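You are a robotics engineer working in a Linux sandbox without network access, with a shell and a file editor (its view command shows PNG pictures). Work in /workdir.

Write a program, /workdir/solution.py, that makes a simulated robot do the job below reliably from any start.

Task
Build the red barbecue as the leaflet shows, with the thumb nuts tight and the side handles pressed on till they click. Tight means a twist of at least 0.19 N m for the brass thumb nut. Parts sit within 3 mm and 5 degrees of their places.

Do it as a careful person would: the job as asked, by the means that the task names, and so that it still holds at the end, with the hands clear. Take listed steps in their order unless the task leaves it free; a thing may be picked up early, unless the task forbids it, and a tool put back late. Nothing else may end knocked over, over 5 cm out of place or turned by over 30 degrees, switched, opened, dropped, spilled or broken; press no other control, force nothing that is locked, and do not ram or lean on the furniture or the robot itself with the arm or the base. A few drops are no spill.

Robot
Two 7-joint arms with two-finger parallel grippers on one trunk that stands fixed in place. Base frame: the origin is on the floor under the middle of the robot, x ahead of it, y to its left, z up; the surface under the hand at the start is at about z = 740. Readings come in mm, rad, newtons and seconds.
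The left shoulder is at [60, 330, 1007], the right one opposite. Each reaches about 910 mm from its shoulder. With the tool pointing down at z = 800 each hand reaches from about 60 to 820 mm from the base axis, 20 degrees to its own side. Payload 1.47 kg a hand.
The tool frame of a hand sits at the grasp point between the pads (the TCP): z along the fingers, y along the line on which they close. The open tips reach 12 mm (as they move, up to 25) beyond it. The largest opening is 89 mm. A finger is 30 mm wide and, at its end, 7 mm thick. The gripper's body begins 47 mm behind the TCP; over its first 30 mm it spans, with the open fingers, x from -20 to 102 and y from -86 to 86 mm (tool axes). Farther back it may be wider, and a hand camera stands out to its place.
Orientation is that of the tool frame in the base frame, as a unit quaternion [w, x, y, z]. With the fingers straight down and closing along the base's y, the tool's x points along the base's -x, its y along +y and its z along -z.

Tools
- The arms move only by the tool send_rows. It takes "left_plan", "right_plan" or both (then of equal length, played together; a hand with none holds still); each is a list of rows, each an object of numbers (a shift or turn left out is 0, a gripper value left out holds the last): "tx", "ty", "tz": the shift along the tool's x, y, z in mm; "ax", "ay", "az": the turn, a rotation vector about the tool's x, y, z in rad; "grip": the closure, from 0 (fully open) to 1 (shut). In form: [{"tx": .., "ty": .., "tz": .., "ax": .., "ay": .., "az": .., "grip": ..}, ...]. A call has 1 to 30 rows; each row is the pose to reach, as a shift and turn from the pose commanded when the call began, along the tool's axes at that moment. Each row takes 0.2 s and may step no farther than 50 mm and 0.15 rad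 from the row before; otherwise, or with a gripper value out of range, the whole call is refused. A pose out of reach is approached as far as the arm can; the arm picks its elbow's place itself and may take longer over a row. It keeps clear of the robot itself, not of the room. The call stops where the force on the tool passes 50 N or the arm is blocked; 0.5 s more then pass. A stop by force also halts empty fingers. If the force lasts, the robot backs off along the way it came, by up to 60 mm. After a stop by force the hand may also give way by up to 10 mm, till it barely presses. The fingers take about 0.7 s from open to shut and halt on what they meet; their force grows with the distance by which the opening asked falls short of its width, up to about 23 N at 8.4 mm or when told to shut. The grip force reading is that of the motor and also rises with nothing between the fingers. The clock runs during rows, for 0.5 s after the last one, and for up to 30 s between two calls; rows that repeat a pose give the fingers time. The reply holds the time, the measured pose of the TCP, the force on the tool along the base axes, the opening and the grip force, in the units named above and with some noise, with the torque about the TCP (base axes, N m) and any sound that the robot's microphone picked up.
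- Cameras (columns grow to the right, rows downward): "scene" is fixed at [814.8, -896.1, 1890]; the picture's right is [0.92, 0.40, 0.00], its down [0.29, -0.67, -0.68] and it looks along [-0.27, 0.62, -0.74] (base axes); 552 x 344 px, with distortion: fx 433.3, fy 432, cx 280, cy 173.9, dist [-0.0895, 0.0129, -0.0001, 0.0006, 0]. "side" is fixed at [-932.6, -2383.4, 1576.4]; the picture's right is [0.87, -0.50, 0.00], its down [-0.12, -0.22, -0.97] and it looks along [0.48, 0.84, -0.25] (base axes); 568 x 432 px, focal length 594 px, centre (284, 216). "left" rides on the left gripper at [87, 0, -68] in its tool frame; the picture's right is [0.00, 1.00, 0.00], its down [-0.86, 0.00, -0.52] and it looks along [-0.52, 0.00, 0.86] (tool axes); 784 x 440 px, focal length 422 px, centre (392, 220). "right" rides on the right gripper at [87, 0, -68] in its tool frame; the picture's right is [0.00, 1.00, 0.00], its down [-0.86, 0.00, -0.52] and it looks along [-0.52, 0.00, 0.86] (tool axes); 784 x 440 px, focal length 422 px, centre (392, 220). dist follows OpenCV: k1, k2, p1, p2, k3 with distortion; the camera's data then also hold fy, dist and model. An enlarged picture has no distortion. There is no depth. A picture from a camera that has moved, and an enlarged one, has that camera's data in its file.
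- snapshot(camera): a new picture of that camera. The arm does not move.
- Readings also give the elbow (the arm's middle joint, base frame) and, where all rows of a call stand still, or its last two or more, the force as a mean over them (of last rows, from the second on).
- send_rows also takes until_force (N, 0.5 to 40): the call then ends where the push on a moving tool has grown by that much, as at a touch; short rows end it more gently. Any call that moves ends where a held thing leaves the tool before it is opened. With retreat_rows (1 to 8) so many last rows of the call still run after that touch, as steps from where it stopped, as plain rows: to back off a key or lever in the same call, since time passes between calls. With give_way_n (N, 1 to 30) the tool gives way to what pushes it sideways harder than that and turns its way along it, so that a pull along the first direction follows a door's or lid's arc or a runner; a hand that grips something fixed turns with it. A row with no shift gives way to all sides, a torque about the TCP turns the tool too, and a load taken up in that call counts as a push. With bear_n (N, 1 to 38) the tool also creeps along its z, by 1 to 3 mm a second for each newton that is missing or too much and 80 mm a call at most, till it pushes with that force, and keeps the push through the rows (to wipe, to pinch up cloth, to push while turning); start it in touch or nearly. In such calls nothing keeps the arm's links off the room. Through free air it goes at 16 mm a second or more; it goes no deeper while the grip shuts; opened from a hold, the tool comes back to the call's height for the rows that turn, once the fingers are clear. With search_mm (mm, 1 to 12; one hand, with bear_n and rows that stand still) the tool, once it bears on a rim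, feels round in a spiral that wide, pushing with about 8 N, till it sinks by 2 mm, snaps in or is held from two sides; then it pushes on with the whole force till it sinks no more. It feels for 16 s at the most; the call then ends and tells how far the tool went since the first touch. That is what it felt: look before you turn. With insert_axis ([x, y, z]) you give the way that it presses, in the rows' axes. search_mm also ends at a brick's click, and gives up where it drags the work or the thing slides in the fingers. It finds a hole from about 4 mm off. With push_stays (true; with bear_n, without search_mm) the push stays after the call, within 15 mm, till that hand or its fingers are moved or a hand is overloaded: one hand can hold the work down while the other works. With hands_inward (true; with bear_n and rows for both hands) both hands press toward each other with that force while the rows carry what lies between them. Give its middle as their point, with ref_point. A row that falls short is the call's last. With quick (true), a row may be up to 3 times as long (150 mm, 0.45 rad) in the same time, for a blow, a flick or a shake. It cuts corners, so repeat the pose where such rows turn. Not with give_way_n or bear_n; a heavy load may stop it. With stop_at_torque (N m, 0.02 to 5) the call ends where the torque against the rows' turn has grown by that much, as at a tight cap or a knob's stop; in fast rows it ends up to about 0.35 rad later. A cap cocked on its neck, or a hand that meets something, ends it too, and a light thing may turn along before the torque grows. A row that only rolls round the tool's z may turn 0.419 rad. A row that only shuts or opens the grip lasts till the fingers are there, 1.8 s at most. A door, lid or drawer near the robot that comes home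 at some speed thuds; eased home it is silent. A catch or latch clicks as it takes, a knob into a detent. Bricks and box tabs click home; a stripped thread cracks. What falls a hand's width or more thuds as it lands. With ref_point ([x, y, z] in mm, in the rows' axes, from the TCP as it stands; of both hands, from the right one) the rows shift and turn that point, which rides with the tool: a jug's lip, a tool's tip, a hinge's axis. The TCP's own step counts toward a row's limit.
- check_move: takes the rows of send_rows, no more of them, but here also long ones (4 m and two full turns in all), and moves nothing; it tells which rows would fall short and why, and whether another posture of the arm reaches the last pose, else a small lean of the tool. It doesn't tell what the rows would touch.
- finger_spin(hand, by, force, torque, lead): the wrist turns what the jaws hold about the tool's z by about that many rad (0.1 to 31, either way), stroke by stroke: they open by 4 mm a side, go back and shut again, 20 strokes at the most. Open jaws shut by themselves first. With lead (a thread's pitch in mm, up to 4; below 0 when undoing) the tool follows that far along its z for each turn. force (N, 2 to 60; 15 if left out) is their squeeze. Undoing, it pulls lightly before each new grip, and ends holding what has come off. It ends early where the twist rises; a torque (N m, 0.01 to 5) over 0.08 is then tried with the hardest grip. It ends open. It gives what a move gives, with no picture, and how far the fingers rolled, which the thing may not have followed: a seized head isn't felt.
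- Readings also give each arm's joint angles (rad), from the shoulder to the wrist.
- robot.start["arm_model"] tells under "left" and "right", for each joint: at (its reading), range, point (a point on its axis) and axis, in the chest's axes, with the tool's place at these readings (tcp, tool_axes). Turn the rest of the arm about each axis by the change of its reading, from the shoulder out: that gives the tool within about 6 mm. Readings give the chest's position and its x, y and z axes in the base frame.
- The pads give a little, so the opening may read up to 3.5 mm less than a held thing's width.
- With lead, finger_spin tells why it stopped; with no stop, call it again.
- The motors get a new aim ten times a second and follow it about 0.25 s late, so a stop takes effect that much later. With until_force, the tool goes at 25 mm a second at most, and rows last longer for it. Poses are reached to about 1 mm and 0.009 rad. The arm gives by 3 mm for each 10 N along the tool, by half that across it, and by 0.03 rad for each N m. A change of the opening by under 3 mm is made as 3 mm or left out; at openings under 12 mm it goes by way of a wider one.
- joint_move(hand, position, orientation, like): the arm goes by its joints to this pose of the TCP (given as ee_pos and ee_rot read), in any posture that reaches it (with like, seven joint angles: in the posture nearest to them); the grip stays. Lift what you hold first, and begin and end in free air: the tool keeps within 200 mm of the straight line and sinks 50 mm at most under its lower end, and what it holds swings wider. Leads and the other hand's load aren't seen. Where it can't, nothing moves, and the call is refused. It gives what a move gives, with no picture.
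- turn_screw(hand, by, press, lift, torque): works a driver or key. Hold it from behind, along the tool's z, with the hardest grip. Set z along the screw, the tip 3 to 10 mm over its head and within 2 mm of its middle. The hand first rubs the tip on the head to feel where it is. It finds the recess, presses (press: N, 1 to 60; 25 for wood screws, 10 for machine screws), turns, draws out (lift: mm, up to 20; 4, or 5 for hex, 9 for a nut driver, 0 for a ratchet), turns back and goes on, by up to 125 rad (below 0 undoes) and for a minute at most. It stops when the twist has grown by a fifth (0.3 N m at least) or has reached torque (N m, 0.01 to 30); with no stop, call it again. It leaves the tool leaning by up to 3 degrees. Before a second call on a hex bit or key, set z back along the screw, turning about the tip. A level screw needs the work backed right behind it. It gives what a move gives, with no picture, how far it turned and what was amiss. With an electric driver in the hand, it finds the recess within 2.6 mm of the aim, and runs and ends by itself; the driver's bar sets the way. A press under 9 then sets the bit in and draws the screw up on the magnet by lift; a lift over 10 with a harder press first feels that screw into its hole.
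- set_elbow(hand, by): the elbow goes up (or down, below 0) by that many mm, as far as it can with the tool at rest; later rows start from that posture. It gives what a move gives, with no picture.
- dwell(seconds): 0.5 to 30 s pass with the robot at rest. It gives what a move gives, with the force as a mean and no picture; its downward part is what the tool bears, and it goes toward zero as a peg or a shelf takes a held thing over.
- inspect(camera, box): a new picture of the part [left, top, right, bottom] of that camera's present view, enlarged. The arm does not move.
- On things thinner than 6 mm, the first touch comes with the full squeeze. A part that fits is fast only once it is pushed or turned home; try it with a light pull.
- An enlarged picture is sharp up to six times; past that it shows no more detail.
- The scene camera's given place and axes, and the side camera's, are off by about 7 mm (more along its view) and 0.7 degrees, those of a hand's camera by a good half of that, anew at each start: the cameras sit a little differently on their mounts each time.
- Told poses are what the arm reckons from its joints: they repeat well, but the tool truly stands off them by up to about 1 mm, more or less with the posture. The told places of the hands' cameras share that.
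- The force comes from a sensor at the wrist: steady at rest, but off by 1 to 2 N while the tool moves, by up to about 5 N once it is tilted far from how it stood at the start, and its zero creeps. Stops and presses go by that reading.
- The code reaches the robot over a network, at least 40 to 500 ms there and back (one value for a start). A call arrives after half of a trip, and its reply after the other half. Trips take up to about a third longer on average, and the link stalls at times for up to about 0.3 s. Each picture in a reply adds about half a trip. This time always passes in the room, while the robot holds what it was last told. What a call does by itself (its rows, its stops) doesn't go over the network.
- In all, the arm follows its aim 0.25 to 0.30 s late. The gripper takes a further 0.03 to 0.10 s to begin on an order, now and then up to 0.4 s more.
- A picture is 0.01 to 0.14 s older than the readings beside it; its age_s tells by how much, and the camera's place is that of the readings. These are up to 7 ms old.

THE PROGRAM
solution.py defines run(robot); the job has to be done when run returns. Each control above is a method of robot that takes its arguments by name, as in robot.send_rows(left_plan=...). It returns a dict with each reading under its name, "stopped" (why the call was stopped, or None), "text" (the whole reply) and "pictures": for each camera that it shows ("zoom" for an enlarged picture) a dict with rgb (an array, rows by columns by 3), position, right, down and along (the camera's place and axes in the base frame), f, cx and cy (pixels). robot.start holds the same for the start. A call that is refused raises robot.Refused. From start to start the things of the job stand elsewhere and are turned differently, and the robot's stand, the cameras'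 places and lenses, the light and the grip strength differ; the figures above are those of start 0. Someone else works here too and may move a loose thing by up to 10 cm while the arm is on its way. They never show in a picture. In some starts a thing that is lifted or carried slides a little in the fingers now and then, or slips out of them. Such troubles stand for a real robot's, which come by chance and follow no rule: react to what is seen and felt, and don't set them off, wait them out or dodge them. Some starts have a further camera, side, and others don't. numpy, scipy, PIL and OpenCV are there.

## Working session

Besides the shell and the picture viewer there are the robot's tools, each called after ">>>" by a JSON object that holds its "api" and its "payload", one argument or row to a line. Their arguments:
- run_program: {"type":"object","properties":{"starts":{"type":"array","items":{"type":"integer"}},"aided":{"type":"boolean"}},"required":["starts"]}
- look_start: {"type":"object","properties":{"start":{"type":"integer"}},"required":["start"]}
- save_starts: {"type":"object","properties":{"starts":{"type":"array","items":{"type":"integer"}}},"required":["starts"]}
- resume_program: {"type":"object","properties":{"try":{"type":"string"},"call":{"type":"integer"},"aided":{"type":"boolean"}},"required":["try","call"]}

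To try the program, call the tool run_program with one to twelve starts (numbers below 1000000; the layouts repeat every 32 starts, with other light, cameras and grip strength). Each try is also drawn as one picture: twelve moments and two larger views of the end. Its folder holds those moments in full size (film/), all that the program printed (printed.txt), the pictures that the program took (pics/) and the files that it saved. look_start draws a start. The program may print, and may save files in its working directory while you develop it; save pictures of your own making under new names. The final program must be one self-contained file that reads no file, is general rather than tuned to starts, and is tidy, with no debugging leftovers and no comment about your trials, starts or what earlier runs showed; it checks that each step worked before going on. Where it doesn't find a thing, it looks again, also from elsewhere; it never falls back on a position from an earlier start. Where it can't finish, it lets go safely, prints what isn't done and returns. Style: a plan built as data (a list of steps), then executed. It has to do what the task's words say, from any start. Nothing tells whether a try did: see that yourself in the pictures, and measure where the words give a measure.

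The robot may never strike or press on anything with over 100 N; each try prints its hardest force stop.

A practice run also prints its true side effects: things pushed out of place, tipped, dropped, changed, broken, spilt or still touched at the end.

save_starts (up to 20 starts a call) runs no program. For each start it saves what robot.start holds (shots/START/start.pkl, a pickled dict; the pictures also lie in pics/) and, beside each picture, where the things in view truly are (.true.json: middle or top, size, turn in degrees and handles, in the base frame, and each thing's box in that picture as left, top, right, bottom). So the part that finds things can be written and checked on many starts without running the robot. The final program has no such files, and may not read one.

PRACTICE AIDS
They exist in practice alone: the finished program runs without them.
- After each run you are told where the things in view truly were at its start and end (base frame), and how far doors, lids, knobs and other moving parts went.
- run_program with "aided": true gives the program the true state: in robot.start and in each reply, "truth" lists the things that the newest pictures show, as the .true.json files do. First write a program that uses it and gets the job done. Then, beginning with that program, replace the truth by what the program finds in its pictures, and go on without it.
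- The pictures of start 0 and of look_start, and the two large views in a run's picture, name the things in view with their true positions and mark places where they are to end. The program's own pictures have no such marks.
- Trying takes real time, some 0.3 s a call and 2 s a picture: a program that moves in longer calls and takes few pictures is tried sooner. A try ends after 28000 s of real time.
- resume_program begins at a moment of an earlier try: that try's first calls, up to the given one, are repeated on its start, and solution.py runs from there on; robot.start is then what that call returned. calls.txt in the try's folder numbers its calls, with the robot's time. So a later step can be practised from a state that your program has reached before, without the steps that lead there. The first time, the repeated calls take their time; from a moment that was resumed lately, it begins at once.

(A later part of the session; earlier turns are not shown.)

```bash
cd /workdir; cat src/80_fitter.py
```

```text
# ---------------------------------------------------------------------------------------------
# Taking and setting parts
# ---------------------------------------------------------------------------------------------

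TOLERANCE = 2.8


def misfit(part, seat, standoff=0.0):
    """How far the part is from its seat, or from the stretch of this length above it; a turn counts too."""
    seat = nearest_alike(part, seat)
    ends = np.array([part.model.low, part.model.high]) * (part.kind.turns > 0, 0, 0)
    shifts = carry(part.pose, ends) - carry(seat, ends)
    shifts[:, 2] = (shifts[:, 2] - shifts[:, 2].clip(0, standoff)) * min(1, 12 / part.kind.lead)
    return max(np.linalg.norm(shifts, axis=1).max(), 35 * apart(part.pose, seat)[1])


def hover_height(part, place):
    """How high over its seat a part is clear of the firebox."""
    return max(TABLE_Z + FIREBOX.high[2] + 20 - place[2, 3], part.kind.lead + 20)


class Handler(Planner):
    """Moves parts."""

    def __init__(self, robot):
        super().__init__(robot)
        self.part = None        # the part that is being worked on
        self.source = None      # where a part was last taken from
        self.lookout = None     # the watching hand's pose, what it has to see, and its view before the part came

    def load(self, hand):
        """The part in the hand, with its pose brought up to date."""
        part, in_hand = self.held[hand]
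        part.pose = self.tool(hand) @ in_hand
        return part

    def tool_for(self, hand, place, height=0.0):
        """The tool pose that has the part in the hand so high over this place."""
        return raised(place, height) @ inverse(self.held[hand][1])

    def go(self, hand, *waypoints, **options):
        stop = self.move(hand, *waypoints, **options)
        if stop:
            raise Trouble(f"the {hand} hand was stopped: {stop}")

    def over(self, part, tool, height):
        """The tool pose, drawn back until the fingertips are so high over the part."""
        tips = carry(tool, gripper_model(round(part.kind.width), False).corners)
        return pose(self.way_up(tool, True) * (part.probes()[:, 2].max() - tips[:, 2].min() + height)) @ tool

    def measure(self, part, views, doubt, frame):
        """Finds where exactly a part is."""
        seen = locate(part, views, self.things(part), *doubt, frame)
        if not seen.convinces():
            raise Trouble(f"the {part.kind.name} isn't where it should be")
        part.pose = seen.pose

    def hover(self, hand, part, hold, opening):
        """Goes to above a hold on a resting part and measures the part; the hold counts as a miss for now."""
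        self.misses.append((hand, part.pose @ hold))
        self.grip(hand, opening)
        self.travel(hand, self.over(part, part.pose @ hold, 30 + 0.5 * max(part.radius() - 60, 0)), part.pose @ hold)
        self.measure(part, [self.snap(hand)], LYING, pose(part.middle()))
        self.misses[-1] = (hand, part.pose @ hold)

    def take(self, way):
        hand, part, kind = way.hand, way.part, way.part.kind
        part.pose = way.start
        self.hover(hand, part, way.hold, kind.width + PLAY + 4)
        tool, self.source = part.pose @ way.hold, part.pose
        if self.gap(part, tool, kind.width + PLAY + 4) < 1:
            self.grip(hand, kind.width + PLAY)
        self.go(hand, self.over(part, tool, 10))
        if self.move(hand, tool, step=4.0, until_force=6):
            if apart(self.tool(hand), tool)[0] > 3:
                raise Trouble(f"the fingers met something on their way round the {kind.name}")
            self.go(hand, raised(self.aim[hand], 1.5))
        self.grip(hand, 0)
        if not self.grips(hand, kind):
            raise Trouble(f"the fingers didn't close on the {kind.name}")
        self.held[hand] = (part, inverse(self.aim[hand]) @ part.pose)
        if not self.lift(hand):
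            raise Trouble(f"the {kind.name} doesn't come up")
        self.misses.pop()

    def lift(self, hand):
        """Lifts the part in the hand, or lets go of it if it is held back; tells whether it came up."""
        kind, way = self.load(hand).kind, self.way_up(self.aim[hand], False)
        height = max(kind.lead + 5, 20 + 15 * np.linalg.norm(way[:2]))
        stop = self.move(hand, pose(height * way) @ self.aim[hand], step=5.0, until_force=18 if kind is GRATE else 10)
        if stop and stop != "out of reach" and self.grips(hand, kind):
            self.let_go(hand)
        return hand in self.held and self.grips(hand, kind)

    def hand_over(self, way):
        """Has one hand pick a part up as it lies, and the other take it from there."""
        giver, hand, part = way.first.hand, way.hand, way.part
        self.take(way.first)
        self.travel(giver, self.tool_for(giver, way.first.end), self.tool_for(giver, way.first.end))
        self.grip(hand, part.kind.width + 2 * PLAY)
        tool = self.load(giver).pose @ way.hold
        if not self.follow(hand, tool @ STAND_BACK, tool, True):
            raise Trouble(f"the {hand} arm has no clear way to the other")
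        self.go(hand, tool @ flat(0, 0, -45))
        seen = locate(part, [self.snap(hand)], [], *PASSED, part.pose @ pose(part.model.middle))
        if not (seen.convinces() and self.grips(giver, part.kind)):
            self.go(hand, tool @ STAND_BACK)
            raise Trouble(f"the {part.kind.name} isn't held out as it should be")
        self.held[giver], tool = (part, inverse(self.tool(giver)) @ seen.pose), seen.pose @ way.hold
        if not self.move(hand, tool @ flat(0, 0, -30), tool, step=4.0, until_force=6):
            self.grip(hand, 0)
        passed = self.grips(hand, part.kind)
        if passed:
            self.held[hand] = (part, inverse(self.aim[hand]) @ seen.pose)
            self.let_go(giver)
        self.go(giver if passed else hand, self.aim[giver if passed else hand] @ STAND_BACK, step=20.0)
        if not passed:
            raise Trouble(f"the fingers didn't close on the {part.kind.name}")

    def grips(self, hand, kind):
        return -4.5 < self.opening(hand) - kind.width < 2

    def let_go(self, hand):
        part = self.load(hand)
        self.grip(hand, part.kind.width + PLAY)
        del self.held[hand]

    def rise_from(self, hand, part):
        stop = self.move(hand, self.over(part, self.aim[hand], 30), step=10.0)
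        if stop and stop != "out of reach":
            raise Trouble(f"the {hand} hand was stopped: {stop}")

    def touch_top(self, hand, part, press):
        """Sets the shut fingertips on a part's top."""
        self.hover(hand, part, press @ flat(0, 0, -40), 0)
        tool = part.pose @ press
        self.misses[-1] = (hand, tool)
        self.go(hand, tool @ flat(0, 0, -40), tool @ flat(0, 0, -8), step=5.0, until_force=8)
        if not self.move(hand, tool @ flat(0, 0, 12), step=1.2, until_force=4):
            raise Trouble(f"the fingertips didn't meet the {part.kind.name}")

    def leave_top(self, hand):
        clear = raised(self.aim[hand], 14)
        self.go(hand, clear, clear @ flat(0, 0, -30), step=10.0)

    def drag(self, way):
        """Slides a part over the table."""
        self.touch_top(way.hand, way.part, way.hold)
        pressing, slide = raised(self.aim[way.hand], -3.5), way.end @ inverse(way.start)
        self.go(way.hand, pressing, slide @ pressing, step=6.0)
        self.leave_top(way.hand)
        way.part.pose = slide @ way.part.pose

    def put_down(self, hand, place):
        """Sets the part in the hand on the table."""
        part = self.held[hand][0]
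        self.travel(hand, self.tool_for(hand, place, 30), self.tool_for(hand, place))
        if not self.move(hand, self.tool_for(hand, place, -40), step=2.5, until_force=4):
            raise Trouble(f"the {part.kind.name} didn't come to rest on the table")
        self.let_go(hand)
        self.rise_from(hand, part)
        part.pose, part.rough = on_table(part, part.pose), tilt_of(part.pose) > 0.1

    def post_lookout(self, way):
        """Takes the other hand to where its camera will tell most about the part at the end of the way."""
        hand, other, tool = way.hand, OTHER[way.hand], way.end @ way.hold
        part, blockers = way.part.at(way.end), self.things(way.part)
        gripper = Thing(gripper_model(round(way.part.kind.width), True), tool)
        frame, hover = pose(part.middle()), hover_height(way.part, way.end)
        lever = np.array([1, 1, 1, part.radius(), part.radius(), part.radius() * (way.part.kind.turns > 0) + 1e-3])

        def knowledge(sight):
            points, tangents = visible_edges(part, sight, blockers, 60)
            if not len(points):
                return 0.0
            motion = sight.motion(points, tangents, frame)[2] / sight.scale(points) / lever
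            return motion.T @ motion

        fingers = Thing(gripper_model(round(way.part.kind.width), False), tool)
        known = knowledge(Sight(tool @ CAMERA_IN_TOOL, [fingers])) + 0.1 * np.eye(6)

        def fault(sight):
            seen = knowledge(Sight(sight.camera, [sight.grippers[0], gripper]))
            doubt = np.sqrt(np.diag(np.linalg.inv(known + seen))[:6 if way.part.kind.turns else 5].sum())
            return 3 * doubt + np.linalg.norm(sight.camera[:3, 3] - frame[:3, 3]) / 500

        self.lookout = None
        for aside in (0, 120 * SIDE[other]):
            stance, _ = self.viewpoint(other, part.middle() + (0, aside, hover / 3), (300 + part.radius() / 2, 480),
                                       fault, other_poses=[tool, raised(tool, hover), raised(tool, hover + 50)])
            if stance is not None:
                self.travel(other, stance)
                zone = surroundings(np.vstack([part.probes(), part.probes() + UP * hover]), 40)
                self.lookout = (stance, zone, self.snap(other, zone))
                return

    def watch(self, hand):
        """Pictures of the work at the firebox, from this hand and from the lookout."""
        views = [self.snap(hand)]
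        if self.lookout and self.follow(OTHER[hand], self.lookout[0]):
            views.append(self.snap(OTHER[hand], self.lookout[1]))
        if not self.register(views, True):
            raise Trouble("the firebox isn't where it was")
        for view in views[1:]:
            view.before = self.lookout[2]
        return views

    def measure_load(self, hand, doubt):
        part = self.load(hand)
        if not self.grips(hand, part.kind):
            raise Trouble(f"the {part.kind.name} isn't in the fingers any more")
        self.measure(part, self.watch(hand), doubt, self.tool(hand) @ flat(0, 0, 15))
        self.held[hand] = (part, inverse(self.tool(hand)) @ part.pose)

    def height_over(self, hand, place):
        return (self.load(hand).middle() - self.load(hand).at(place).middle())[2]

    def push(self, hand, force, rows, **options):
        """Bears straight down with this force."""
        self.send(hand, [self.aim[hand]] * rows, bear_n=force, insert_axis=(-self.aim[hand][2, :3]).tolist(), **options)

    def present(self, hand, place):
        """Holds the part over a place and measures it there; twice if it has slid so that it has to be turned."""
        part, height = self.load(hand), hover_height(self.load(hand), place)
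        for _ in range(2):
            self.travel(hand, self.tool_for(hand, place, height), self.tool_for(hand, place))
            self.measure_load(hand, IN_HAND)
            if best_posture(hand, self.tool_for(hand, place, height))[0] is not None:
                return
            place = self.stance(hand, part, place, inverse(self.held[hand][1]))[1]
            if place is None:
                return

    def seat(self, hand, seat, standoff):
        """Lines the part in the hand up by sight, and lowers it to at most the standoff over a seat in the firebox."""
        part = self.load(hand)
        self.misses.append((hand, self.tool_for(hand, self.firebox.pose @ seat)))
        self.present(hand, self.firebox.pose @ seat)
        for attempt in range(4):
            place = nearest_alike(part, self.firebox.pose @ seat)
            if self.gap(part, self.tool_for(hand, place), part.kind.width) < -1.5:
                break
            entry = part.kind.lead + 4
            self.go(hand, self.tool_for(hand, place, max(self.height_over(hand, place), entry)), step=10.0)
            if not self.move(hand, self.tool_for(hand, place, entry), step=5.0, until_force=8):
                self.move(hand, self.tool_for(hand, place, -8), step=1.2, until_force=7)
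            if attempt and standoff + 1.5 < self.height_over(hand, place) < entry:
                self.push(hand, 9.0, 2, search_mm=3)
            self.measure_load(hand, SETTLED)
            if misfit(part, self.firebox.pose @ seat, standoff) < TOLERANCE:
                self.misses.pop()
                return
            rise = max(entry - self.height_over(hand, place), 5)
            self.go(hand, raised(self.aim[hand], rise), step=4.0, until_force=18)
        raise Trouble(f"the {part.kind.name} doesn't go into its seat")


# ---------------------------------------------------------------------------------------------
# Fastening parts
# ---------------------------------------------------------------------------------------------

NUT_TORQUE = 0.2
NUT_OPENING = 29.0
STROKE = 0.3                # to either side; with the following, that keeps the fingers clear of brackets and burner
STROKE_TIPS = (-6, 0, 67)   # where the middle of the fingertips is, from the point on the table under the stud
BRISK, SLOW = 5, 12         # the rows that a stroke takes


def stroke(axis, heading, lean, rows):
    """The tool poses of a stroke that turns a nut about this axis on the table."""
    tips = STROKE_TIPS + 15 * np.sin(lean) * UP
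    tool = pointing_down(tips, heading, lean * np.cos(heading)) @ flat(0, 0, -fingertip(NUT.width))
    return [axis @ flat(0, 0, 0, angle) @ tool for angle in np.linspace(STROKE, -STROKE, rows + 1)]


def least_lean(hand, axis):
    """How far the hand has to lean to reach a nut on this axis."""
    for lean in np.arange(7) * 0.05:
        if all(best_posture(hand, tool)[1] < 0.8 for tool in stroke(axis, 0.0, lean, 2)):
            return lean
    return np.inf


class Fastener(Handler):
    """Turns the nuts and presses the handles."""

    def stud_under(self, place):
        return flat(*place[:2, 3], TABLE_Z, yaw_of(self.firebox.pose))

    def turners(self, place):
        """The hands that can best turn a nut at this place."""
        leans = {hand: [least_lean(hand, raised(self.stud_under(place), rise)) for rise in (0, 60)] for hand in HANDS}
        return tuple(hand for hand in HANDS if leans[hand] <= min(leans.values()))

    def start_thread(self, hand):
        """Turns the nut in the hand into its thread, until it holds against a light pull."""
        axis = self.stud_under(self.load(hand).pose)
        pressing = raised(self.aim[hand], -1.2)

        def turned(angle):
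            return axis @ flat(0, 0, 0, angle) @ inverse(axis) @ pressing

        for angle in (0.2, 0.3, 0.3):
            self.go(hand, turned(angle), turned(-angle), step=2.0, turn=0.1)
            if self.move(hand, raised(turned(-angle), 6), step=0.6, until_force=3):
                return
            self.go(hand, raised(turned(angle), 6))
        raise Trouble("the thumb nut doesn't take the thread")

    def stroke_poses(self, hand, axis, rows):
        return stroke(axis, 0.0 if self.aim[hand][:3, 0] @ axis[:3, 0] > 0 else np.pi, least_lean(hand, axis), rows)

    def strokes(self, hand, axis, rows, count, **options):
        """Turns the nut on this axis with so many strokes; tells whether its twist stopped them."""
        forth = self.stroke_poses(hand, axis, rows)
        if not np.allclose(self.aim[hand], forth[0]):
            self.go(hand, forth[0], step=4.0)
        openings = np.repeat([0, NUT_OPENING] * count, len(forth))
        stop = self.send(hand, (forth + forth[::-1]) * count, openings, **options)
        if stop:
            self.grip(hand, NUT_OPENING)
        if stop and "torque" not in stop:
            raise Trouble(f"turning the nut was stopped: {stop}")
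        return bool(stop)

    def screw(self, hand, part):
        """Runs the nut between the open fingers down its stud and tightens it."""
        axis = self.stud_under(part.pose)
        for _ in range(60):
            if (self.strokes(hand, axis, BRISK, 2, stop_at_torque=NUT_TORQUE)
                    and self.strokes(hand, axis, SLOW, 1, stop_at_torque=NUT_TORQUE)):
                self.strokes(hand, axis, BRISK, 2)
                self.go(hand, self.stroke_poses(hand, axis, 2)[1])
                part.fastened = True
                return
        raise Trouble("the nut doesn't come tight")

    def reach_round(self, part):
        """Puts the open fingers of a hand round a nut on its stud; tells which hand."""
        axis, hand = self.stud_under(part.pose), self.turners(part.pose)[0]
        tool = stroke(axis, 0.0, least_lean(hand, axis), 2)[1]
        self.travel(hand, self.over(part, tool, 30), tool)
        self.grip(hand, NUT_OPENING)
        self.go(hand, tool, step=4.0, until_force=6)
        return hand

    def click(self, hand, part, forces):
        """Pushes the part down with these forces in turn until it clicks."""
        for force in forces:
            if not part.fastened:
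                self.push(hand, force, 6)
                part.fastened = "snap" in self.heard or "click" in self.heard

    def press(self, part):
        """Presses a part home that rests on its pegs."""
        _, hand, press = min(((cost + self.effort(hand, part, part.pose @ press, 0, MOST_COST), hand, press)
                              for cost, press in presses_of(part.kind) for hand in HANDS), key=lambda choice: choice[0])
        self.touch_top(hand, part, press)
        self.click(hand, part, (20.0, 34.0))
        part.fastened = True
        self.leave_top(hand)
        return hand
```

```bash
cd /workdir; cat src/85_plan.py; cat dev/hooks.py dev/x_run.py
```

```text
# ---------------------------------------------------------------------------------------------
# The plan
# ---------------------------------------------------------------------------------------------

@dataclass(eq=False)
class Step:
    """A part, its seat in the firebox's frame, and how it is fastened there."""
    name: str
    kind: Kind
    seat: np.ndarray
    fastening: str = None


def row(kind, names, x, ys, z, yaw=0.0, fastening=None):
    return [Step(f"{name} {kind.name}".strip(), kind, flat(x, y, z, yaw), fastening) for name, y in zip(names, ys)]


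THREE = ("left", "middle", "right")
PLAN = [
    *row(BURNER, THREE, STUD_X, BAYS, BURNER_SEAT),
    *row(NUT, THREE, STUD_X, BAYS, BURNER_SEAT + TAB, fastening="screw"),
    *row(CHANNEL, HANDS, 12, (59, -59), 58.8, np.pi / 2),
    *row(TENT, THREE, 0, BAYS, 81),
    *row(GRATE, THREE[::-1], 0, BAYS[::-1], 104.8),
    *row(HANDLE, HANDS, 0, (209, -209), 79, fastening="click"),
    *row(CUP, [""], -102, [-212], 47),
    *row(POST, HANDS, 112, (192, -192), 75),
    *row(RACK, [""], 112, [0], 183, np.pi / 2),
]
MOST_TRIES = 16
STANDOFF = {None: 0.0, "screw": 8.0, "click": 3.0}      # how high over its seat a part rests before it is fastened


class Builder(Fastener):
    """Carries out the plan."""

    def choose_way(self, step, parts):
        """The next way for one of these parts; one that has fallen into the firebox comes first."""
        for self.part in parts:
            if self.part.rough and not self.confirm(self.part):
                raise Trouble(f"the {step.kind.name} isn't where it was")
        goal = self.firebox.pose @ step.seat
        halts = [self.firebox.pose @ later.seat for later in self.open_steps()[1:]
                 if later.kind is step.kind and not later.fastening]
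        fallen = [part for part in parts if self.in_firebox(part)]
        way = self.next_way(fallen or sorted(parts, key=lambda part: -part.middle()[1] * step.seat[1, 3]), goal,
                            self.turners(goal) if step.fastening == "screw" else (), halts)
        self.part = way.part
        return way

    def mount(self, step, way):
        """Moves a part to a seat and fastens it, or else to where that is easier."""
        hand, part, seat = way.hand, way.part, inverse(self.firebox.pose) @ way.end
        if way.dragged:
            self.drag(way)
            return
        if way.first:
            self.hand_over(way)
        if seat[2, 3] > 30:
            self.post_lookout(way)
        if not way.first:
            self.take(way)
        if seat[2, 3] <= 30:
            self.put_down(hand, way.end)
            return
        self.heard, part.fastened = "", False
        self.seat(hand, seat, STANDOFF[step.fastening])
        if step.fastening == "screw":
            self.start_thread(hand)
        if step.fastening == "click":
            self.click(hand, part, (16.0, 26.0))
        self.let_go(hand)
        if step.fastening == "screw":
            self.screw(hand, part)
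        self.rise_from(hand, part)
        self.check_seated(hand, part, seat, 0.0 if part.fastened else STANDOFF[step.fastening])

    def fasten(self, step, part):
        """Fastens a part that is loose in its seat."""
        if step.fastening == "click":
            hand = self.press(part)
        else:
            hand = self.reach_round(part)
            self.screw(hand, part)
            self.rise_from(hand, part)
        self.check_seated(hand, part, step.seat, 0.0)

    def check_seated(self, hand, part, seat, standoff):
        """Looks whether the part sits in the seat: from where the hands are and, in doubt, from all sides."""
        for closely in (False, True):
            part.pose = raised(nearest_alike(part, self.firebox.pose @ seat), standoff / 2)
            with contextlib.suppress(Trouble):
                views = self.look_round(part, 3) if closely else self.watch(hand)
                self.measure(part, views, SEATED, part.pose @ pose(part.model.middle))
                if misfit(part, self.firebox.pose @ seat, standoff) < TOLERANCE:
                    return
        raise Trouble(f"the {part.kind.name} doesn't sit in its seat")

    def advance(self, step):
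        """Does the next thing that the step needs; it is done once a part has been seen fast in its seat."""
        parts = [part for part in self.parts if part.kind is step.kind and not part.step]
        seat, standoff = self.firebox.pose @ step.seat, STANDOFF[step.fastening]
        seated = [part for part in parts if misfit(part, seat, standoff) < TOLERANCE]
        self.lookout = None
        self.part = (seated or parts or [Part(step.kind.model, self.firebox.pose, step.kind)])[0]
        if not parts:
            raise Trouble(f"no {step.kind.name} is to be seen")
        if not seated:
            self.mount(step, self.choose_way(step, parts))
        elif step.fastening and not self.part.fastened:
            self.fasten(step, self.part)
        else:
            self.part.step, self.misses = step, []

    def open_steps(self):
        return [step for step in PLAN if not any(part.step is step for part in self.parts)]

    def resting_place(self, hand):
        """A pose in which the hand can leave its part: on a free spot or where it came from, level if it can be."""
        part, in_hand = self.held[hand]
        spots = [itertools.islice(self.free_spots(part, tilt), 20) for tilt in (0, 0.3, -0.3)]
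        spots.insert(0 if part.kind is POST else 1, [self.source])
        for spot in itertools.chain(*spots):
            place = self.stance(hand, part, raised(spot, 6), inverse(in_hand))[1]
            if place is not None:
                return place
        raise Trouble(f"there is no room to put the {part.kind.name} down")

    def free_hands(self):
        """Puts down what the hands hold, and lifts them clear."""
        for hand, (part, _) in list(self.held.items()):
            if self.grips(hand, part.kind) and self.lift(hand):
                self.put_down(hand, self.resting_place(hand))
            elif hand in self.held:
                self.load(hand)
                del self.held[hand]
        for hand in HANDS:
            if self.room(hand, self.aim[hand], self.joints(hand), ROOM) < ROOM or self.aim[hand][2, 3] < TABLE_Z + 150:
                self.grip(hand, self.opening(hand) + PLAY)
                self.move(hand, pose(60 * self.way_up(self.aim[hand], True)) @ self.aim[hand], step=5.0, until_force=18)

    def recover(self):
        self.free_hands()
        self.look_again(self.part)

    def persist(self, action, *arguments):
        """Does something and, after any trouble, gets ready to go on."""
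        try:
            action(*arguments)
        except Trouble as trouble:
            print(f"Trying again, because {trouble}.")
            for _ in range(2):
                with contextlib.suppress(Trouble):
                    return self.recover()
            self.recover()

    def build(self):
        try:
            self.survey()
        except Trouble as trouble:
            print(f"Looking round again, because {trouble}.")
            self.survey()
        tries = collections.Counter()
        while self.open_steps():
            step = self.open_steps()[0]
            tries[step] += 1
            if tries[step] > MOST_TRIES:
                raise Trouble(f"the {step.name} wasn't fitted in {MOST_TRIES} tries")
            self.persist(self.advance, step)

    def withdraw(self):
        """Leaves the hands empty and clear; a part that can't be carried to a free spot is set straight down."""
        with contextlib.suppress(Trouble):
            self.free_hands()
        for hand, (part, _) in list(self.held.items()):
            with contextlib.suppress(Trouble):
                self.move(hand, raised(self.aim[hand], TABLE_Z - self.aim[hand][2, 3]), step=5.0, until_force=5)
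                self.let_go(hand)
                self.rise_from(hand, part)
        with contextlib.suppress(Trouble):
            self.go_home()


def run(robot):
    builder = Builder(robot)
    try:
        builder.build()
    except Trouble as trouble:
        print(f"Stopping, because {trouble}.")
    builder.withdraw()
    undone = [step.name for step in builder.open_steps()]
    print(f"Not done: {', '.join(undone)}." if undone else "The barbecue is built.")


# ---- development hooks (never part of the final program) ----
import pickle, time, os, json, traceback
np.set_printoptions(suppress=True, linewidth=200, precision=2)
_LOG = open('dev.txt', 'w'); _T0 = time.time(); _N = [0]; _VIEWS = []; _FITS = []; _QUIET = [True]; _LIVE = collections.deque(maxlen=4); _TRACE = []
import builtins
def say(*a): builtins.print(f'[{_N[0]}]', *a, file=_LOG, flush=True)
def tw(M): return twist_of(M) * [1, 1, 1, 1e3, 1e3, 1e3]
_call = Arms.call
def _logged_call(self, control, **k):
    try: r = _call(self, control, **k)
    except Trouble as e: say('REFUSED', e); raise
    _N[0] += 1
    _TRACE.append((_N[0], control, {a: b for a, b in k.items() if not a.endswith('_plan')}, {a: b for a, b in r.items() if a != 'pictures'}))
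    extra = ' / '.join(l for l in r['text'].split('\n') if not l.startswith(('left_', 'right_', 'chest', 'time', 'left joints', 'right joints', 'stopped in row')))[:400]
    stop = str(r.get('stopped')).split('; the commanded')[0]
    if (r.get('stopped') and 'changed by as much' not in stop) or control not in ('send_rows', 'snapshot', 'inspect', 'joint_move') or 'bear_n' in k or any(w in r['text'] for w in ('reach', 'sound', 'heard', 'click', 'thud')):
        say(control, 'stopped:', stop, '|', extra, *[('T', r[h + '_ft_torque'], self.force(h), self.opening(h)) for h in HANDS if 'stop_at_torque' in k and h + '_plan' in k], *[(h, self.force(h).round(1), self.tool(h)[2, 3]) for h in HANDS if 'bear_n' in k and h + '_plan' in k])
    return r
Arms.call = _logged_call
_snap = Bench.snap
def _logged_snap(self, hand, zoom_on=None):
    v = _snap(self, hand, zoom_on); v.n = _N[0]; v.zoom = zoom_on is not None; _LIVE.append(v)
    _VIEWS.append(dict(n=v.n, hand=hand, zoom=v.zoom, opening=self.opening(hand), tool=self.tool(hand), other=(self.tool(OTHER[hand]), self.opening(OTHER[hand])), told=v.told, focal=v.focal, centre=v.centre)); return v
Bench.snap = _logged_snap
_travel = Bench.travel
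def _logged_travel(self, hand, goal, work=None):
    _travel(self, hand, goal, work)
    _QUIET[0] or say('travel', hand, goal[:3, 3].round(), 'err', np.round(apart(goal, self.tool(hand)), 3), 'q', self.joints(hand).round(1))
Bench.travel = _logged_travel
def part_list(b): return [(p.kind.name, p.pose, PLAN.index(p.step) if p.step else None) for p in b.parts]
def save_state(b, **more):
    pickle.dump(dict(views=_VIEWS, fits=_FITS, confirms=_CONF, trace=_TRACE, mounts=b.mounts, firebox=b.firebox and b.firebox.pose, table=b.table and b.table.pose, leaflet=b.leaflet and b.leaflet.pose, board=b.board and b.board.pose, parts=part_list(b), **more), open('state.pkl', 'wb'))
def start_number(): return int(os.getcwd().split('start')[-1])
KBN = {k.name: k for k in KINDS}
def restore(b, S):
    b.mounts = S['mounts']; b.firebox = Thing(FIREBOX, S['firebox']); b.table = Thing(TABLE, S['table']); b.leaflet = Thing(LEAFLET, S['leaflet']); b.board = S['board'] is not None and Thing(BOARD, S['board']) or None
    b.parts = [Part(KBN[n].model, T, KBN[n], None if m is None else PLAN[m], f or m is not None) for (n, T, m), f in zip(S['parts'], S.get('fastened', [False] * 99))]; b.aim = S["aim"] or b.aim
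    b.held = {h: (b.parts[i], T) for h, (i, T) in S.get('held', {}).items()}; b.source = S.get('source'); b.misses = [m for m in S.get('misses', []) if isinstance(m, tuple)]
    for p in b.parts: p.rough = p.kind is NUT and not p.step and not b.in_firebox(p)
    if S.get('part'):
        i, n, T = S['part']; b.part = b.parts[i] if i is not None else Part(KBN[n].model, T, KBN[n])
_CK = {}
def checkpoint(b, note):
    _CK[_N[0]] = dict(n=_N[0], note=note, time=b.state['time'], aim=dict(b.aim), mounts=b.mounts, firebox=b.firebox.pose, table=b.table.pose, leaflet=b.leaflet.pose, board=b.board and b.board.pose, parts=part_list(b),
                      held={h: (b.parts.index(p), T) for h, (p, T) in b.held.items()}, fastened=[p.fastened for p in b.parts], source=b.source, misses=list(b.misses),
                      part=b.part and (b.parts.index(b.part) if b.part in b.parts else None, b.part.kind.name, b.part.pose))
    pickle.dump(_CK, open('ck.pkl', 'wb')); say('===', note, 't %.0f cpu %.0f real %.0f' % (b.state['time'], time.process_time(), time.time() - _T0)); save_state(b)
def resumed(b):
    """the checkpoint named in tmp/resume.txt (run folder, key), if this is a resumed try"""
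    if b.state['time'] < 1: return None
    run, k = open('/workdir/tmp/resume.txt').read().split(); S = pickle.load(open(f'/workdir/runs/{run}/ck.pkl', 'rb'))[int(k)]
    restore(b, S); _N[0] = S['n']; say('resumed', run, k, S['time'], b.state['time']); return S
def wrap_method(cls, name, after):
    old = getattr(cls, name)
    def new(self, *a, **k):
        r = old(self, *a, **k); after(self, r, *a, **k); return r
    setattr(cls, name, new)
def F(b, hand): return 'F', b.force(hand).round(1), 'w', b.opening(hand)
def name_of(thing): return getattr(getattr(thing, 'kind', None), 'name', 'firebox' if thing.model is FIREBOX or len(thing.model.solids) >= len(FIREBOX.solids) else '-')
_locate = locate
def locate(thing, views, blockers, spread, bounds, frame):
    r = _locate(thing, views, blockers, spread, bounds, frame)
    say('   loc', name_of(thing), [v.n for v in views], '%.2f/%.2f' % (r.match, r.weakest), 'moved', tw(inverse(frame) @ r.pose @ inverse(thing.pose) @ frame).round(1))
    _FITS.append(dict(ns=[v.n for v in views], cams=[v.camera for v in views], kind=[k.name for k in KINDS if k.model is thing.model], before=[v.before and v.before.n for v in views], start=thing.pose, pose=r.pose, frame=frame, doubt=(spread, bounds),
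                      blockers=[(name_of(t), t.pose) for t in blockers if name_of(t) != '-']))
    return r
_fit_nut = fit_nut
def fit_nut(*a):
    r = _fit_nut(*a); say('   fit_nut %.2f/%.2f' % (r.match, r.weakest), r.pose[:3, 3].round(1), 'tilt %.2f' % tilt_of(r.pose)); return r
_misfit = misfit
def misfit(part, seat, standoff=0.0):
    r = _misfit(part, seat, standoff); say('   misfit %.1f' % r, tw(inverse(nearest_alike(part, seat)) @ part.pose).round(1)); return r
def way_text(b, r):
    if r.first: return f'PASS {r.first.hand}->{r.hand} cost {r.cost:.2f} from {r.first.start[:3, 3].round()} meet {r.first.end[:3, 3].round()} to {r.end[:3, 3].round()}'
    direct = r.end[2, 3] > TABLE_Z + 30
    return f"{r.hand} cost {r.cost:.2f} lean {np.arcsin((r.start @ r.hold)[2, 0]):.2f} from {r.start[:3, 3].round()} tilt {tilt_of(r.start):.2f} to {r.end[:3, 3].round()} " + ('DRAG' if r.dragged else 'direct' if direct else 'HALT')
wrap_method(Planner, 'next_way', lambda b, r, *a: say('WAY', way_text(b, r)))
_confirm = Surveyor.confirm; _CONF = []
def confirm(b, part):
    n0, start, t0 = _N[0], part.pose, time.process_time(); known = [(p.kind.name, p.pose) for p in b.parts if p is not part]
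    r = _confirm(b, part)
    views = [v for v in _LIVE if v.n > n0]
    _CONF.append(dict(kind=part.kind.name, start=start, pose=part.pose, ok=r, ns=[v.n for v in views], cams=[v.camera for v in views], known=known, firebox=b.firebox.pose))
    say('CONFIRM', part.kind.name, r, [v.n for v in views], 'from', Thing(part.model, start).middle().round(), 'to', part.middle().round(), 'tilt %.2f' % tilt_of(part.pose), 'cpu %.0f' % (time.process_time() - t0)); return r
Surveyor.confirm = confirm
_faw = fit_any_way_up
def fit_any_way_up(*a):
    r = _faw(*a); say('   any way up %.2f/%.2f' % (r.match, r.weakest), 'tilt %.2f' % tilt_of(r.pose)); return r
wrap_method(Surveyor, 'look_again', lambda b, r, part: say('LOOKED AGAIN', part.kind.name, 'missing', [(k.name, b.missing(k)) for k in KINDS if b.missing(k)], 'cpu %.0f' % time.process_time()))
wrap_method(Handler, 'take', lambda b, r, way: say('took', *F(b, way.hand)))
wrap_method(Fastener, 'screw', lambda b, r, hand, *a: say('screwed', *F(b, hand), 't', b.state['time']))
wrap_method(Fastener, 'start_thread', lambda b, r, hand, *a: say('thread', r, *F(b, hand), b.tool(hand)[2, 3]))
wrap_method(Surveyor, 'find_parts', lambda b, r, *a: say('missing', [(k.name, b.missing(k)) for k in KINDS if b.missing(k)]))
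_review = Surveyor.review
def review(b, views):
    before = list(b.parts); _review(b, views); say('review lost', [(p.kind.name, p.middle().round()) for p in before if p not in b.parts])
Surveyor.review = review

_CFG = {}; exec(open('/workdir/tmp/cfg.py').read(), _CFG)
_survey, _advance, _recover, _withdraw, _run = Builder.survey, Builder.advance, Builder.recover, Builder.withdraw, run
def survey(b):
    S = resumed(b)
    if S is None: _survey(b)
    _QUIET[0] = False
    for k in _CFG['skip'](start_number()): _SKIP.add(PLAN[k])
    exec(open('/workdir/tmp/pre.txt').read(), {**globals(), 'b': b})
    if S and S.get('note', '').startswith('TROUBLE'): b.recover()
_SKIP = set(); _open = Builder.open_steps
def advance(b, step):
    if not any(p.kind is step.kind and not p.step and _misfit(p, b.firebox.pose @ step.seat) < TOLERANCE and (p.fastened or not step.fastening) for p in b.parts): checkpoint(b, f'STEP {PLAN.index(step)} {step.name}')
    try: _advance(b, step)
    except Trouble as e: checkpoint(b, f'TROUBLE {e}'); raise
def recover(b):
    try: _recover(b)
    except Trouble as e: say('TROUBLE IN RECOVERY', e); raise
def withdraw(b):
    if b.table: checkpoint(b, 'END')
    _withdraw(b); save_state(b)
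Builder.survey, Builder.advance, Builder.recover, Builder.withdraw = survey, advance, recover, withdraw
Builder.open_steps = lambda b: [s for s in _open(b) if s not in _SKIP]
def print(*a): say('PRINT', *a)
def run(robot):
    try: _run(robot)
    except Exception: say(traceback.format_exc())
    import resource; say('memory', resource.getrusage(0).ru_maxrss // 1024)
```

```bash
cd /workdir; cat tmp/cal4.py; echo ------; cat dev/lib.py; echo -----; cat dev/rebuild.py; echo ----; cat tmp/r3.py; cat tmp/ed.py; cat dev/offb.py
```

```text
exec(open('/workdir/dev/lib.py').read())
def jac(hand, q):
    F = joint_frames(hand, q); J = []
    prev = [pose(SHOULDER[hand])] + F[:-1]
    for i, f in enumerate(prev):
        ax = f[:3, 1] if i % 2 else -SIDE[hand] * f[:3, 2]; J.append(np.r_[np.cross(f[:3, 3], ax), ax])
    return np.array(J).T
def solve(fb0, mounts, obs, sig, loss='soft_l1'):
    sig = np.tile(np.r_[MOUNT_ERROR, sig], 2) + 1e-7
    def cam(x, o):
        p = x[6:].reshape(2, -1)[HANDS.index(o['hand'])]; t = o['J'] @ p[12:19]
        base = pose(SHOULDER[o['hand']] + (400, 0, -200)); B = base @ pose(p[6:9], p[9:12]) @ inverse(base)
        return B @ pose(t[:3], t[3:]) @ o['told'] @ pose(p[:3], p[3:6])
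    def err(x):
        place = fb0 @ pose(x[:3], x[3:6])
        return np.concatenate([[(place[2, 3] - TABLE_Z) / 0.2, place[2, 0] / 3e-4, place[2, 1] / 3e-4], x[6:] / sig] + [o['root'] @ twist_of(inverse(cam(x, o)) @ place @ inverse(o['seen'])) for o in obs])
    x0 = np.zeros(6 + 38); x0[6:12] = twist_of(mounts['left']); x0[25:31] = twist_of(mounts['right'])
    s = least_squares(err, x0, loss=loss, f_scale=2.0, x_scale=np.r_[MOUNT_ERROR, sig], max_nfev=12)
    place = fb0 @ pose(s.x[:3], s.x[3:6])
    return s.x, lambda o: tw(inverse(place @ flat(0, 0, 70)) @ cam(s.x, o) @ o['seen'] @ flat(0, 0, 70))
Z = np.zeros
MODELS = dict(A=Z(13), B=np.r_[[1.5] * 3, Z(10)], C=np.r_[[1.5] * 3, [.002] * 3, Z(7)], D=np.r_[Z(6), [.002] * 7], E=np.r_[[1.5] * 3, Z(3), [.002] * 7])
if __name__ == '__main__':
  tot = collections.defaultdict(list)
  for f in sorted(glob.glob('/workdir/tmp/cal/*.pkl'))[int(sys.argv[1])::2]:
    fb, mounts, obs = pickle.load(open(f, 'rb'))
    for o in obs:
        o['J'] = jac(o['hand'], o['q']); o['root'] = np.linalg.cholesky(np.linalg.inv(np.linalg.inv(o['info'] + 1e-6 * np.eye(6)) + np.diag(ARM_ERROR ** 2))).T
    line = f[-7:-4]
    for name, sig in MODELS.items():
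        x, res = solve(fb, mounts, [o for o in obs if o['survey']], sig)
        r = np.array([res(o) for o in obs if not o['survey']]); h = np.hypot(r[:, 0], r[:, 1]); tot[name] += list(h)
        line += f' | {name} {np.median(h):.1f} {np.percentile(h, 90):.1f}'
        if name == 'B': extra = (x[12:15] - x[31:34]).round(1)
    print(line, extra, flush=True)
  print({k: np.percentile(v, (50, 90, 98)).round(2) for k, v in tot.items()})
------
import pickle,json,glob,os,sys,time
exec(compile(''.join(open(f).read() for f in sorted(glob.glob('/workdir/src/*.py'))),'/workdir/tmp/all.py','exec'))
open('/workdir/tmp/all.py','w').write(''.join(open(f).read() for f in sorted(glob.glob('/workdir/src/*.py'))))
sys.path.insert(0,'/workdir/dev')
from sheet import sheet
np.set_printoptions(suppress=True,linewidth=200,precision=2)
def truth(s): return json.load(open(f'/workdir/shots/{s%32}/pics/000_scene.true.json'))['things']
def truthF(s):
    t=[t for t in truth(s) if 'firebox' in t['name']][0]
    return flat(*t['centre'][:2],740,np.radians(t['yaw']+90))@flat(15,8.5)
def logviews(run,mounts=None):
    L=pickle.load(open(f'/workdir/runs/{run}/log.pkl','rb'))
    return [View(p,p['hand'],p['reading'][p['hand']+'_gripper_width'] if 'reading' in p else 88,np.eye(4) if mounts is None else mounts[p['hand']]) for p in L]
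def draw(view,things,blockers=(),scale=1,im=None,col=(0,255,0)):
    if im is None: im=cv2.resize(view.rgb,None,fx=scale,fy=scale,interpolation=cv2.INTER_CUBIC)
    for t in things:
        P,T=visible_edges(t,view,[b for b in blockers if b is not t],5000)
        for u,v in zip(view.pixels(P-T*.3),view.pixels(P+T*.3)):
            cv2.line(im,tuple((((u+.5)*scale-.5)*16).astype(int)),tuple((((v+.5)*scale-.5)*16).astype(int)),col,1,cv2.LINE_AA,4)
    return im
def tw(M): return twist_of(M)*[1,1,1,1e3,1e3,1e3]
def load_run(run):
    """state and views (dict by my call number) of a run"""
    d=glob.glob(f'/workdir/runs/{run}*')[0]; S=pickle.load(open(d+'/state.pkl','rb'))
    fs=[f for f in sorted(glob.glob(d+'/pics/*.png'),key=lambda f:int(os.path.basename(f).split('_')[0])) if not os.path.basename(f).startswith('000')]
    fs=fs[len(fs)-len(S['views']):]
    class Lazy(dict):
        def __missing__(self,n):
            k=[v['n'] for v in S['views']].index(n); v=S['views'][k]; T=v['told']
            pic=dict(rgb=np.ascontiguousarray(cv2.imread(fs[k])[:,:,::-1]),position=T[:3,3],right=T[:3,0],down=T[:3,1],along=T[:3,2],f=v['focal'],cx=v['centre'][0]+.5,cy=v['centre'][1]+.5)
            w=View(pic,v['hand'],S['mounts'][v['hand']],[Thing(gripper_model(round(v['opening']),False),v.get('tool',T@inverse(CAMERA_IN_TOOL)))]+([Thing(gripper_model(round(v['other'][1]),True),v['other'][0])] if 'other' in v else [])); w.n=n; w.file=fs[k]; self[n]=w; return w
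    S['ns']=[v['n'] for v in S['views']]
    return S,Lazy()
def replay(S,W,n):
    """thing, views, blockers, record of the part's locate that used view n"""
    K={k.name:k for k in KINDS}; f=[f for f in S['fits'] if n in f['ns'] and f['kind']][-1]
    views=[W[m] for m in f['ns']]
    for v,c in zip(views,f['cams']): v.camera=c
    for v,m in zip(views,f.get('before',[])): v.before=m and W[m]
    bl=[]
    for name,T in f['blockers']: bl+=[Thing(FIREBOX,T),Thing(KNOBS,T)] if name=='firebox' else [Part(K[name].model,T,K[name])]
    bl+=[Thing(LEAFLET,S['leaflet'])]
    k=K[f['kind'][0]]; return Part(k.model,f['start'],k),views,bl,f
-----
"""state of a clean run, rebuilt from its pictures"""
exec(open('/workdir/dev/offb.py').read())
class Clean:
    def __init__(s, run):
        s.d = glob.glob(f'/workdir/runs/{run}*')[0]
        calls = [int(l.split()[0]) for l in open(s.d + '/calls.txt') if l.split()[-1] in ('snapshot', 'inspect')]
        files = sorted((f for f in glob.glob(s.d + '/pics/*.png') if not os.path.basename(f).startswith('000')), key=lambda f: int(os.path.basename(f).split('_')[0]))
        s.file = dict(zip(calls, files)); s.mounts = {h: np.eye(4) for h in HANDS}
    def view(s, n, hand=None, opening=0):
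        f = s.file[n]; p = json.load(open(f[:-3] + 'json')); p['rgb'] = np.ascontiguousarray(cv2.imread(f)[:, :, ::-1])
        hand = hand or f.split('_')[-1][:-4]; v = View(p, hand, s.mounts[hand], [])
        v.grippers = [Thing(gripper_model(round(opening), False), v.told @ inverse(CAMERA_IN_TOOL))]; v.n = n; return v
    def builder(s, x, y, deg):
        st = {}
        for h in HANDS:
            q = Rotation.from_matrix(HOME[h][:3, :3]).as_quat()
            st.update({h + '_ee_pos': HOME[h][:3, 3], h + '_ee_rot': [q[3], *q[:3]], h + '_joint angles': best_posture(h, HOME[h])[0], h + '_gripper_width': 0, h + '_contact_force': [0, 0, 0]})
        b = Builder(FakeRobot(st)); cache = s.d + '/rebuilt.pkl'
        b.firebox.pose = flat(x, y, 740, np.radians(deg + 90)) @ flat(15, 8.5)
        b.leaflet = Thing(LEAFLET, b.firebox.pose @ flat(150, 0)); b.table = Thing(TABLE, flat(*b.firebox.pose[:2, 3], TABLE_Z))
        if not os.path.exists(cache):
            views = [s.view(n) for n in itertools.takewhile(lambda n: 'zoom' not in s.file[n], s.file)]
            b.calibrate_cameras(views); b.find_table_and_leaflet(views); b.find_parts(views)
            pickle.dump((b.mounts, b.firebox.pose, b.table.pose, b.leaflet.pose, b.board.pose, [(p.kind.name, p.pose) for p in b.parts]), open(cache, 'wb'))
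        b.mounts, b.firebox.pose, b.table.pose, b.leaflet.pose, board, parts = pickle.load(open(cache, 'rb'))
        b.board = Thing(BOARD, board); b.parts = [Part(KBN[n].model, T, KBN[n], rough=n == NUT.name) for n, T in parts]; s.mounts = b.mounts
        return b
def do_steps(b, upto):
    for step in PLAN[:upto]:
        p = next(p for p in b.parts if p.kind is step.kind and not p.step); p.pose, p.step, p.fastened, p.rough = b.firebox.pose @ step.seat, step, True, False
def write_ck(b, folder, n):
    pickle.dump({n: dict(n=n, note='STEP', time=0, aim=None, mounts=b.mounts, firebox=b.firebox.pose, table=b.table.pose, leaflet=b.leaflet.pose, board=b.board.pose,
        parts=[(p.kind.name, p.pose, PLAN.index(p.step) if p.step else None) for p in b.parts], fastened=[p.fastened for p in b.parts])}, open(folder + '/ck.pkl', 'wb'))
----
exec(open('/workdir/dev/rebuild.py').read())
C = Clean('042_start296'); b = C.builder(566, -35, -96); do_steps(b, 19)
rack = [p for p in b.parts if p.kind is RACK][0]; ims = []
print([(n, C.file[n].split('_')[-1][:-4]) for n in C.file if 755 < n < 1000])
for ns, h in (((799, 801, 803), 807), ((852, 860, 862), 866)):
    views = [C.view(n, 'left') for n in ns]; things = b.things(rack); centre = rack.middle()
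    search = Search(RACK, views, [b.table, *things], centre[2])
    places = search.places(centre, np.full(3, 25 + rack.radius() / 3), 3)
    seen = fit_any_way_up(RACK, places + [rack.pose], views, things); print(tw(seen.pose), seen.match, seen.weakest, search.bears_out(seen.pose))
    rack.pose = settled(rack.at(seen.pose))
    v = C.view(h, opening=66); tool = v.grippers[0].pose; print('tool', tw(tool), 'lean', np.arcsin(tool[2, 0]), 'roll', np.arcsin(tool[2, 1]))
    r = locate(rack, [v], b.things(rack), *LYING, pose(rack.middle())); print('hover', r.match, r.weakest, tw(r.pose)); rack.pose = r.pose
    ims += [draw(views[0], [rack]), draw(v, [rack])]
cv2.imwrite('/workdir/tmp/a.png', np.vstack([np.hstack([cv2.resize(i, (784, 440)) for i in ims[i:i+2]]) for i in range(0, len(ims), 2)])[:, :, ::-1])
def sub(f,a,b,n=1):
    f='/workdir/'+f; s=open(f).read(); assert a in s,(f,a); open(f,'w').write(s.replace(a,b) if n==0 else s.replace(a,b,n))
def between(f,a,b,new):
    f='/workdir/'+f; s=open(f).read(); i=s.index(a); j=s.index(b,i+1) if b else len(s); open(f,'w').write(s[:i]+new+s[j:])
"""offline Builder at a checkpoint of a run"""
exec(open('/workdir/dev/lib.py').read())
KBN = {k.name: k for k in KINDS}
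class FakeRobot:
    class Refused(Exception): pass
    def __init__(self, start): self.start = start
def builder_at(run, key, upto=None):
    d = glob.glob(f'/workdir/runs/{run}*')[0]; CK = pickle.load(open(d + '/ck.pkl', 'rb')); S = CK[key]; st = {}
    for n, c, k, r in pickle.load(open(d + '/state.pkl', 'rb'))['trace']:
        if n <= (upto or key): st.update(r)
    b = Builder(FakeRobot(st))
    b.mounts = S['mounts']; b.firebox = Thing(FIREBOX, S['firebox']); b.table = Thing(TABLE, S['table']); b.leaflet = Thing(LEAFLET, S['leaflet']); b.board = S['board'] is not None and Thing(BOARD, S['board']) or None
    b.parts = [Part(KBN[n].model, T, KBN[n], None if m is None else PLAN[m], m is not None) for n, T, m in S['parts']]
    if upto is None: b.aim = S['aim']
    for p, f in zip(b.parts, S.get('fastened', [])): p.fastened = f
    for p in b.parts: p.rough = p.kind is NUT and not p.step and not b.in_firebox(p)
    b.source = S.get('source')
    if S.get('part'):
        i, n, T = S['part']; b.part = b.parts[i] if i is not None else Part(KBN[n].model, T, KBN[n])
    b.held = {h: (b.parts[i], T) for h, (i, T) in S.get('held', {}).items()}
    return b
def nm(b, t): return getattr(getattr(t, 'kind', None), 'name', None) or {id(FIREBOX): 'firebox', id(KNOBS): 'knobs', id(LEAFLET): 'leaflet', id(BOARD): 'board', id(WALL_AND_SHELF): 'wall', id(PEDESTAL): 'pedestal'}[id(t.model)]
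def why(b, hand, tool, joints=None):
    joints, strain = (joints, 0) if joints is not None else best_posture(hand, tool)
    if joints is None: return 'no posture'
    g = b.gripper(hand, tool); limb = limb_points(hand, joints)
    return 'strain %.2f' % strain, [(nm(b, t), round(clearance(g, [t], 30))) for t in b.obstacles() if clearance(g, [t], 30) < 30], 'limb', [(nm(b, t), round(t.distance(limb, 100) - 62)) for t in b.obstacles() if t.distance(limb, 100) < 92 and t not in b.pedestals], 'off', round(b.elbow_room(hand, tool, joints))
```

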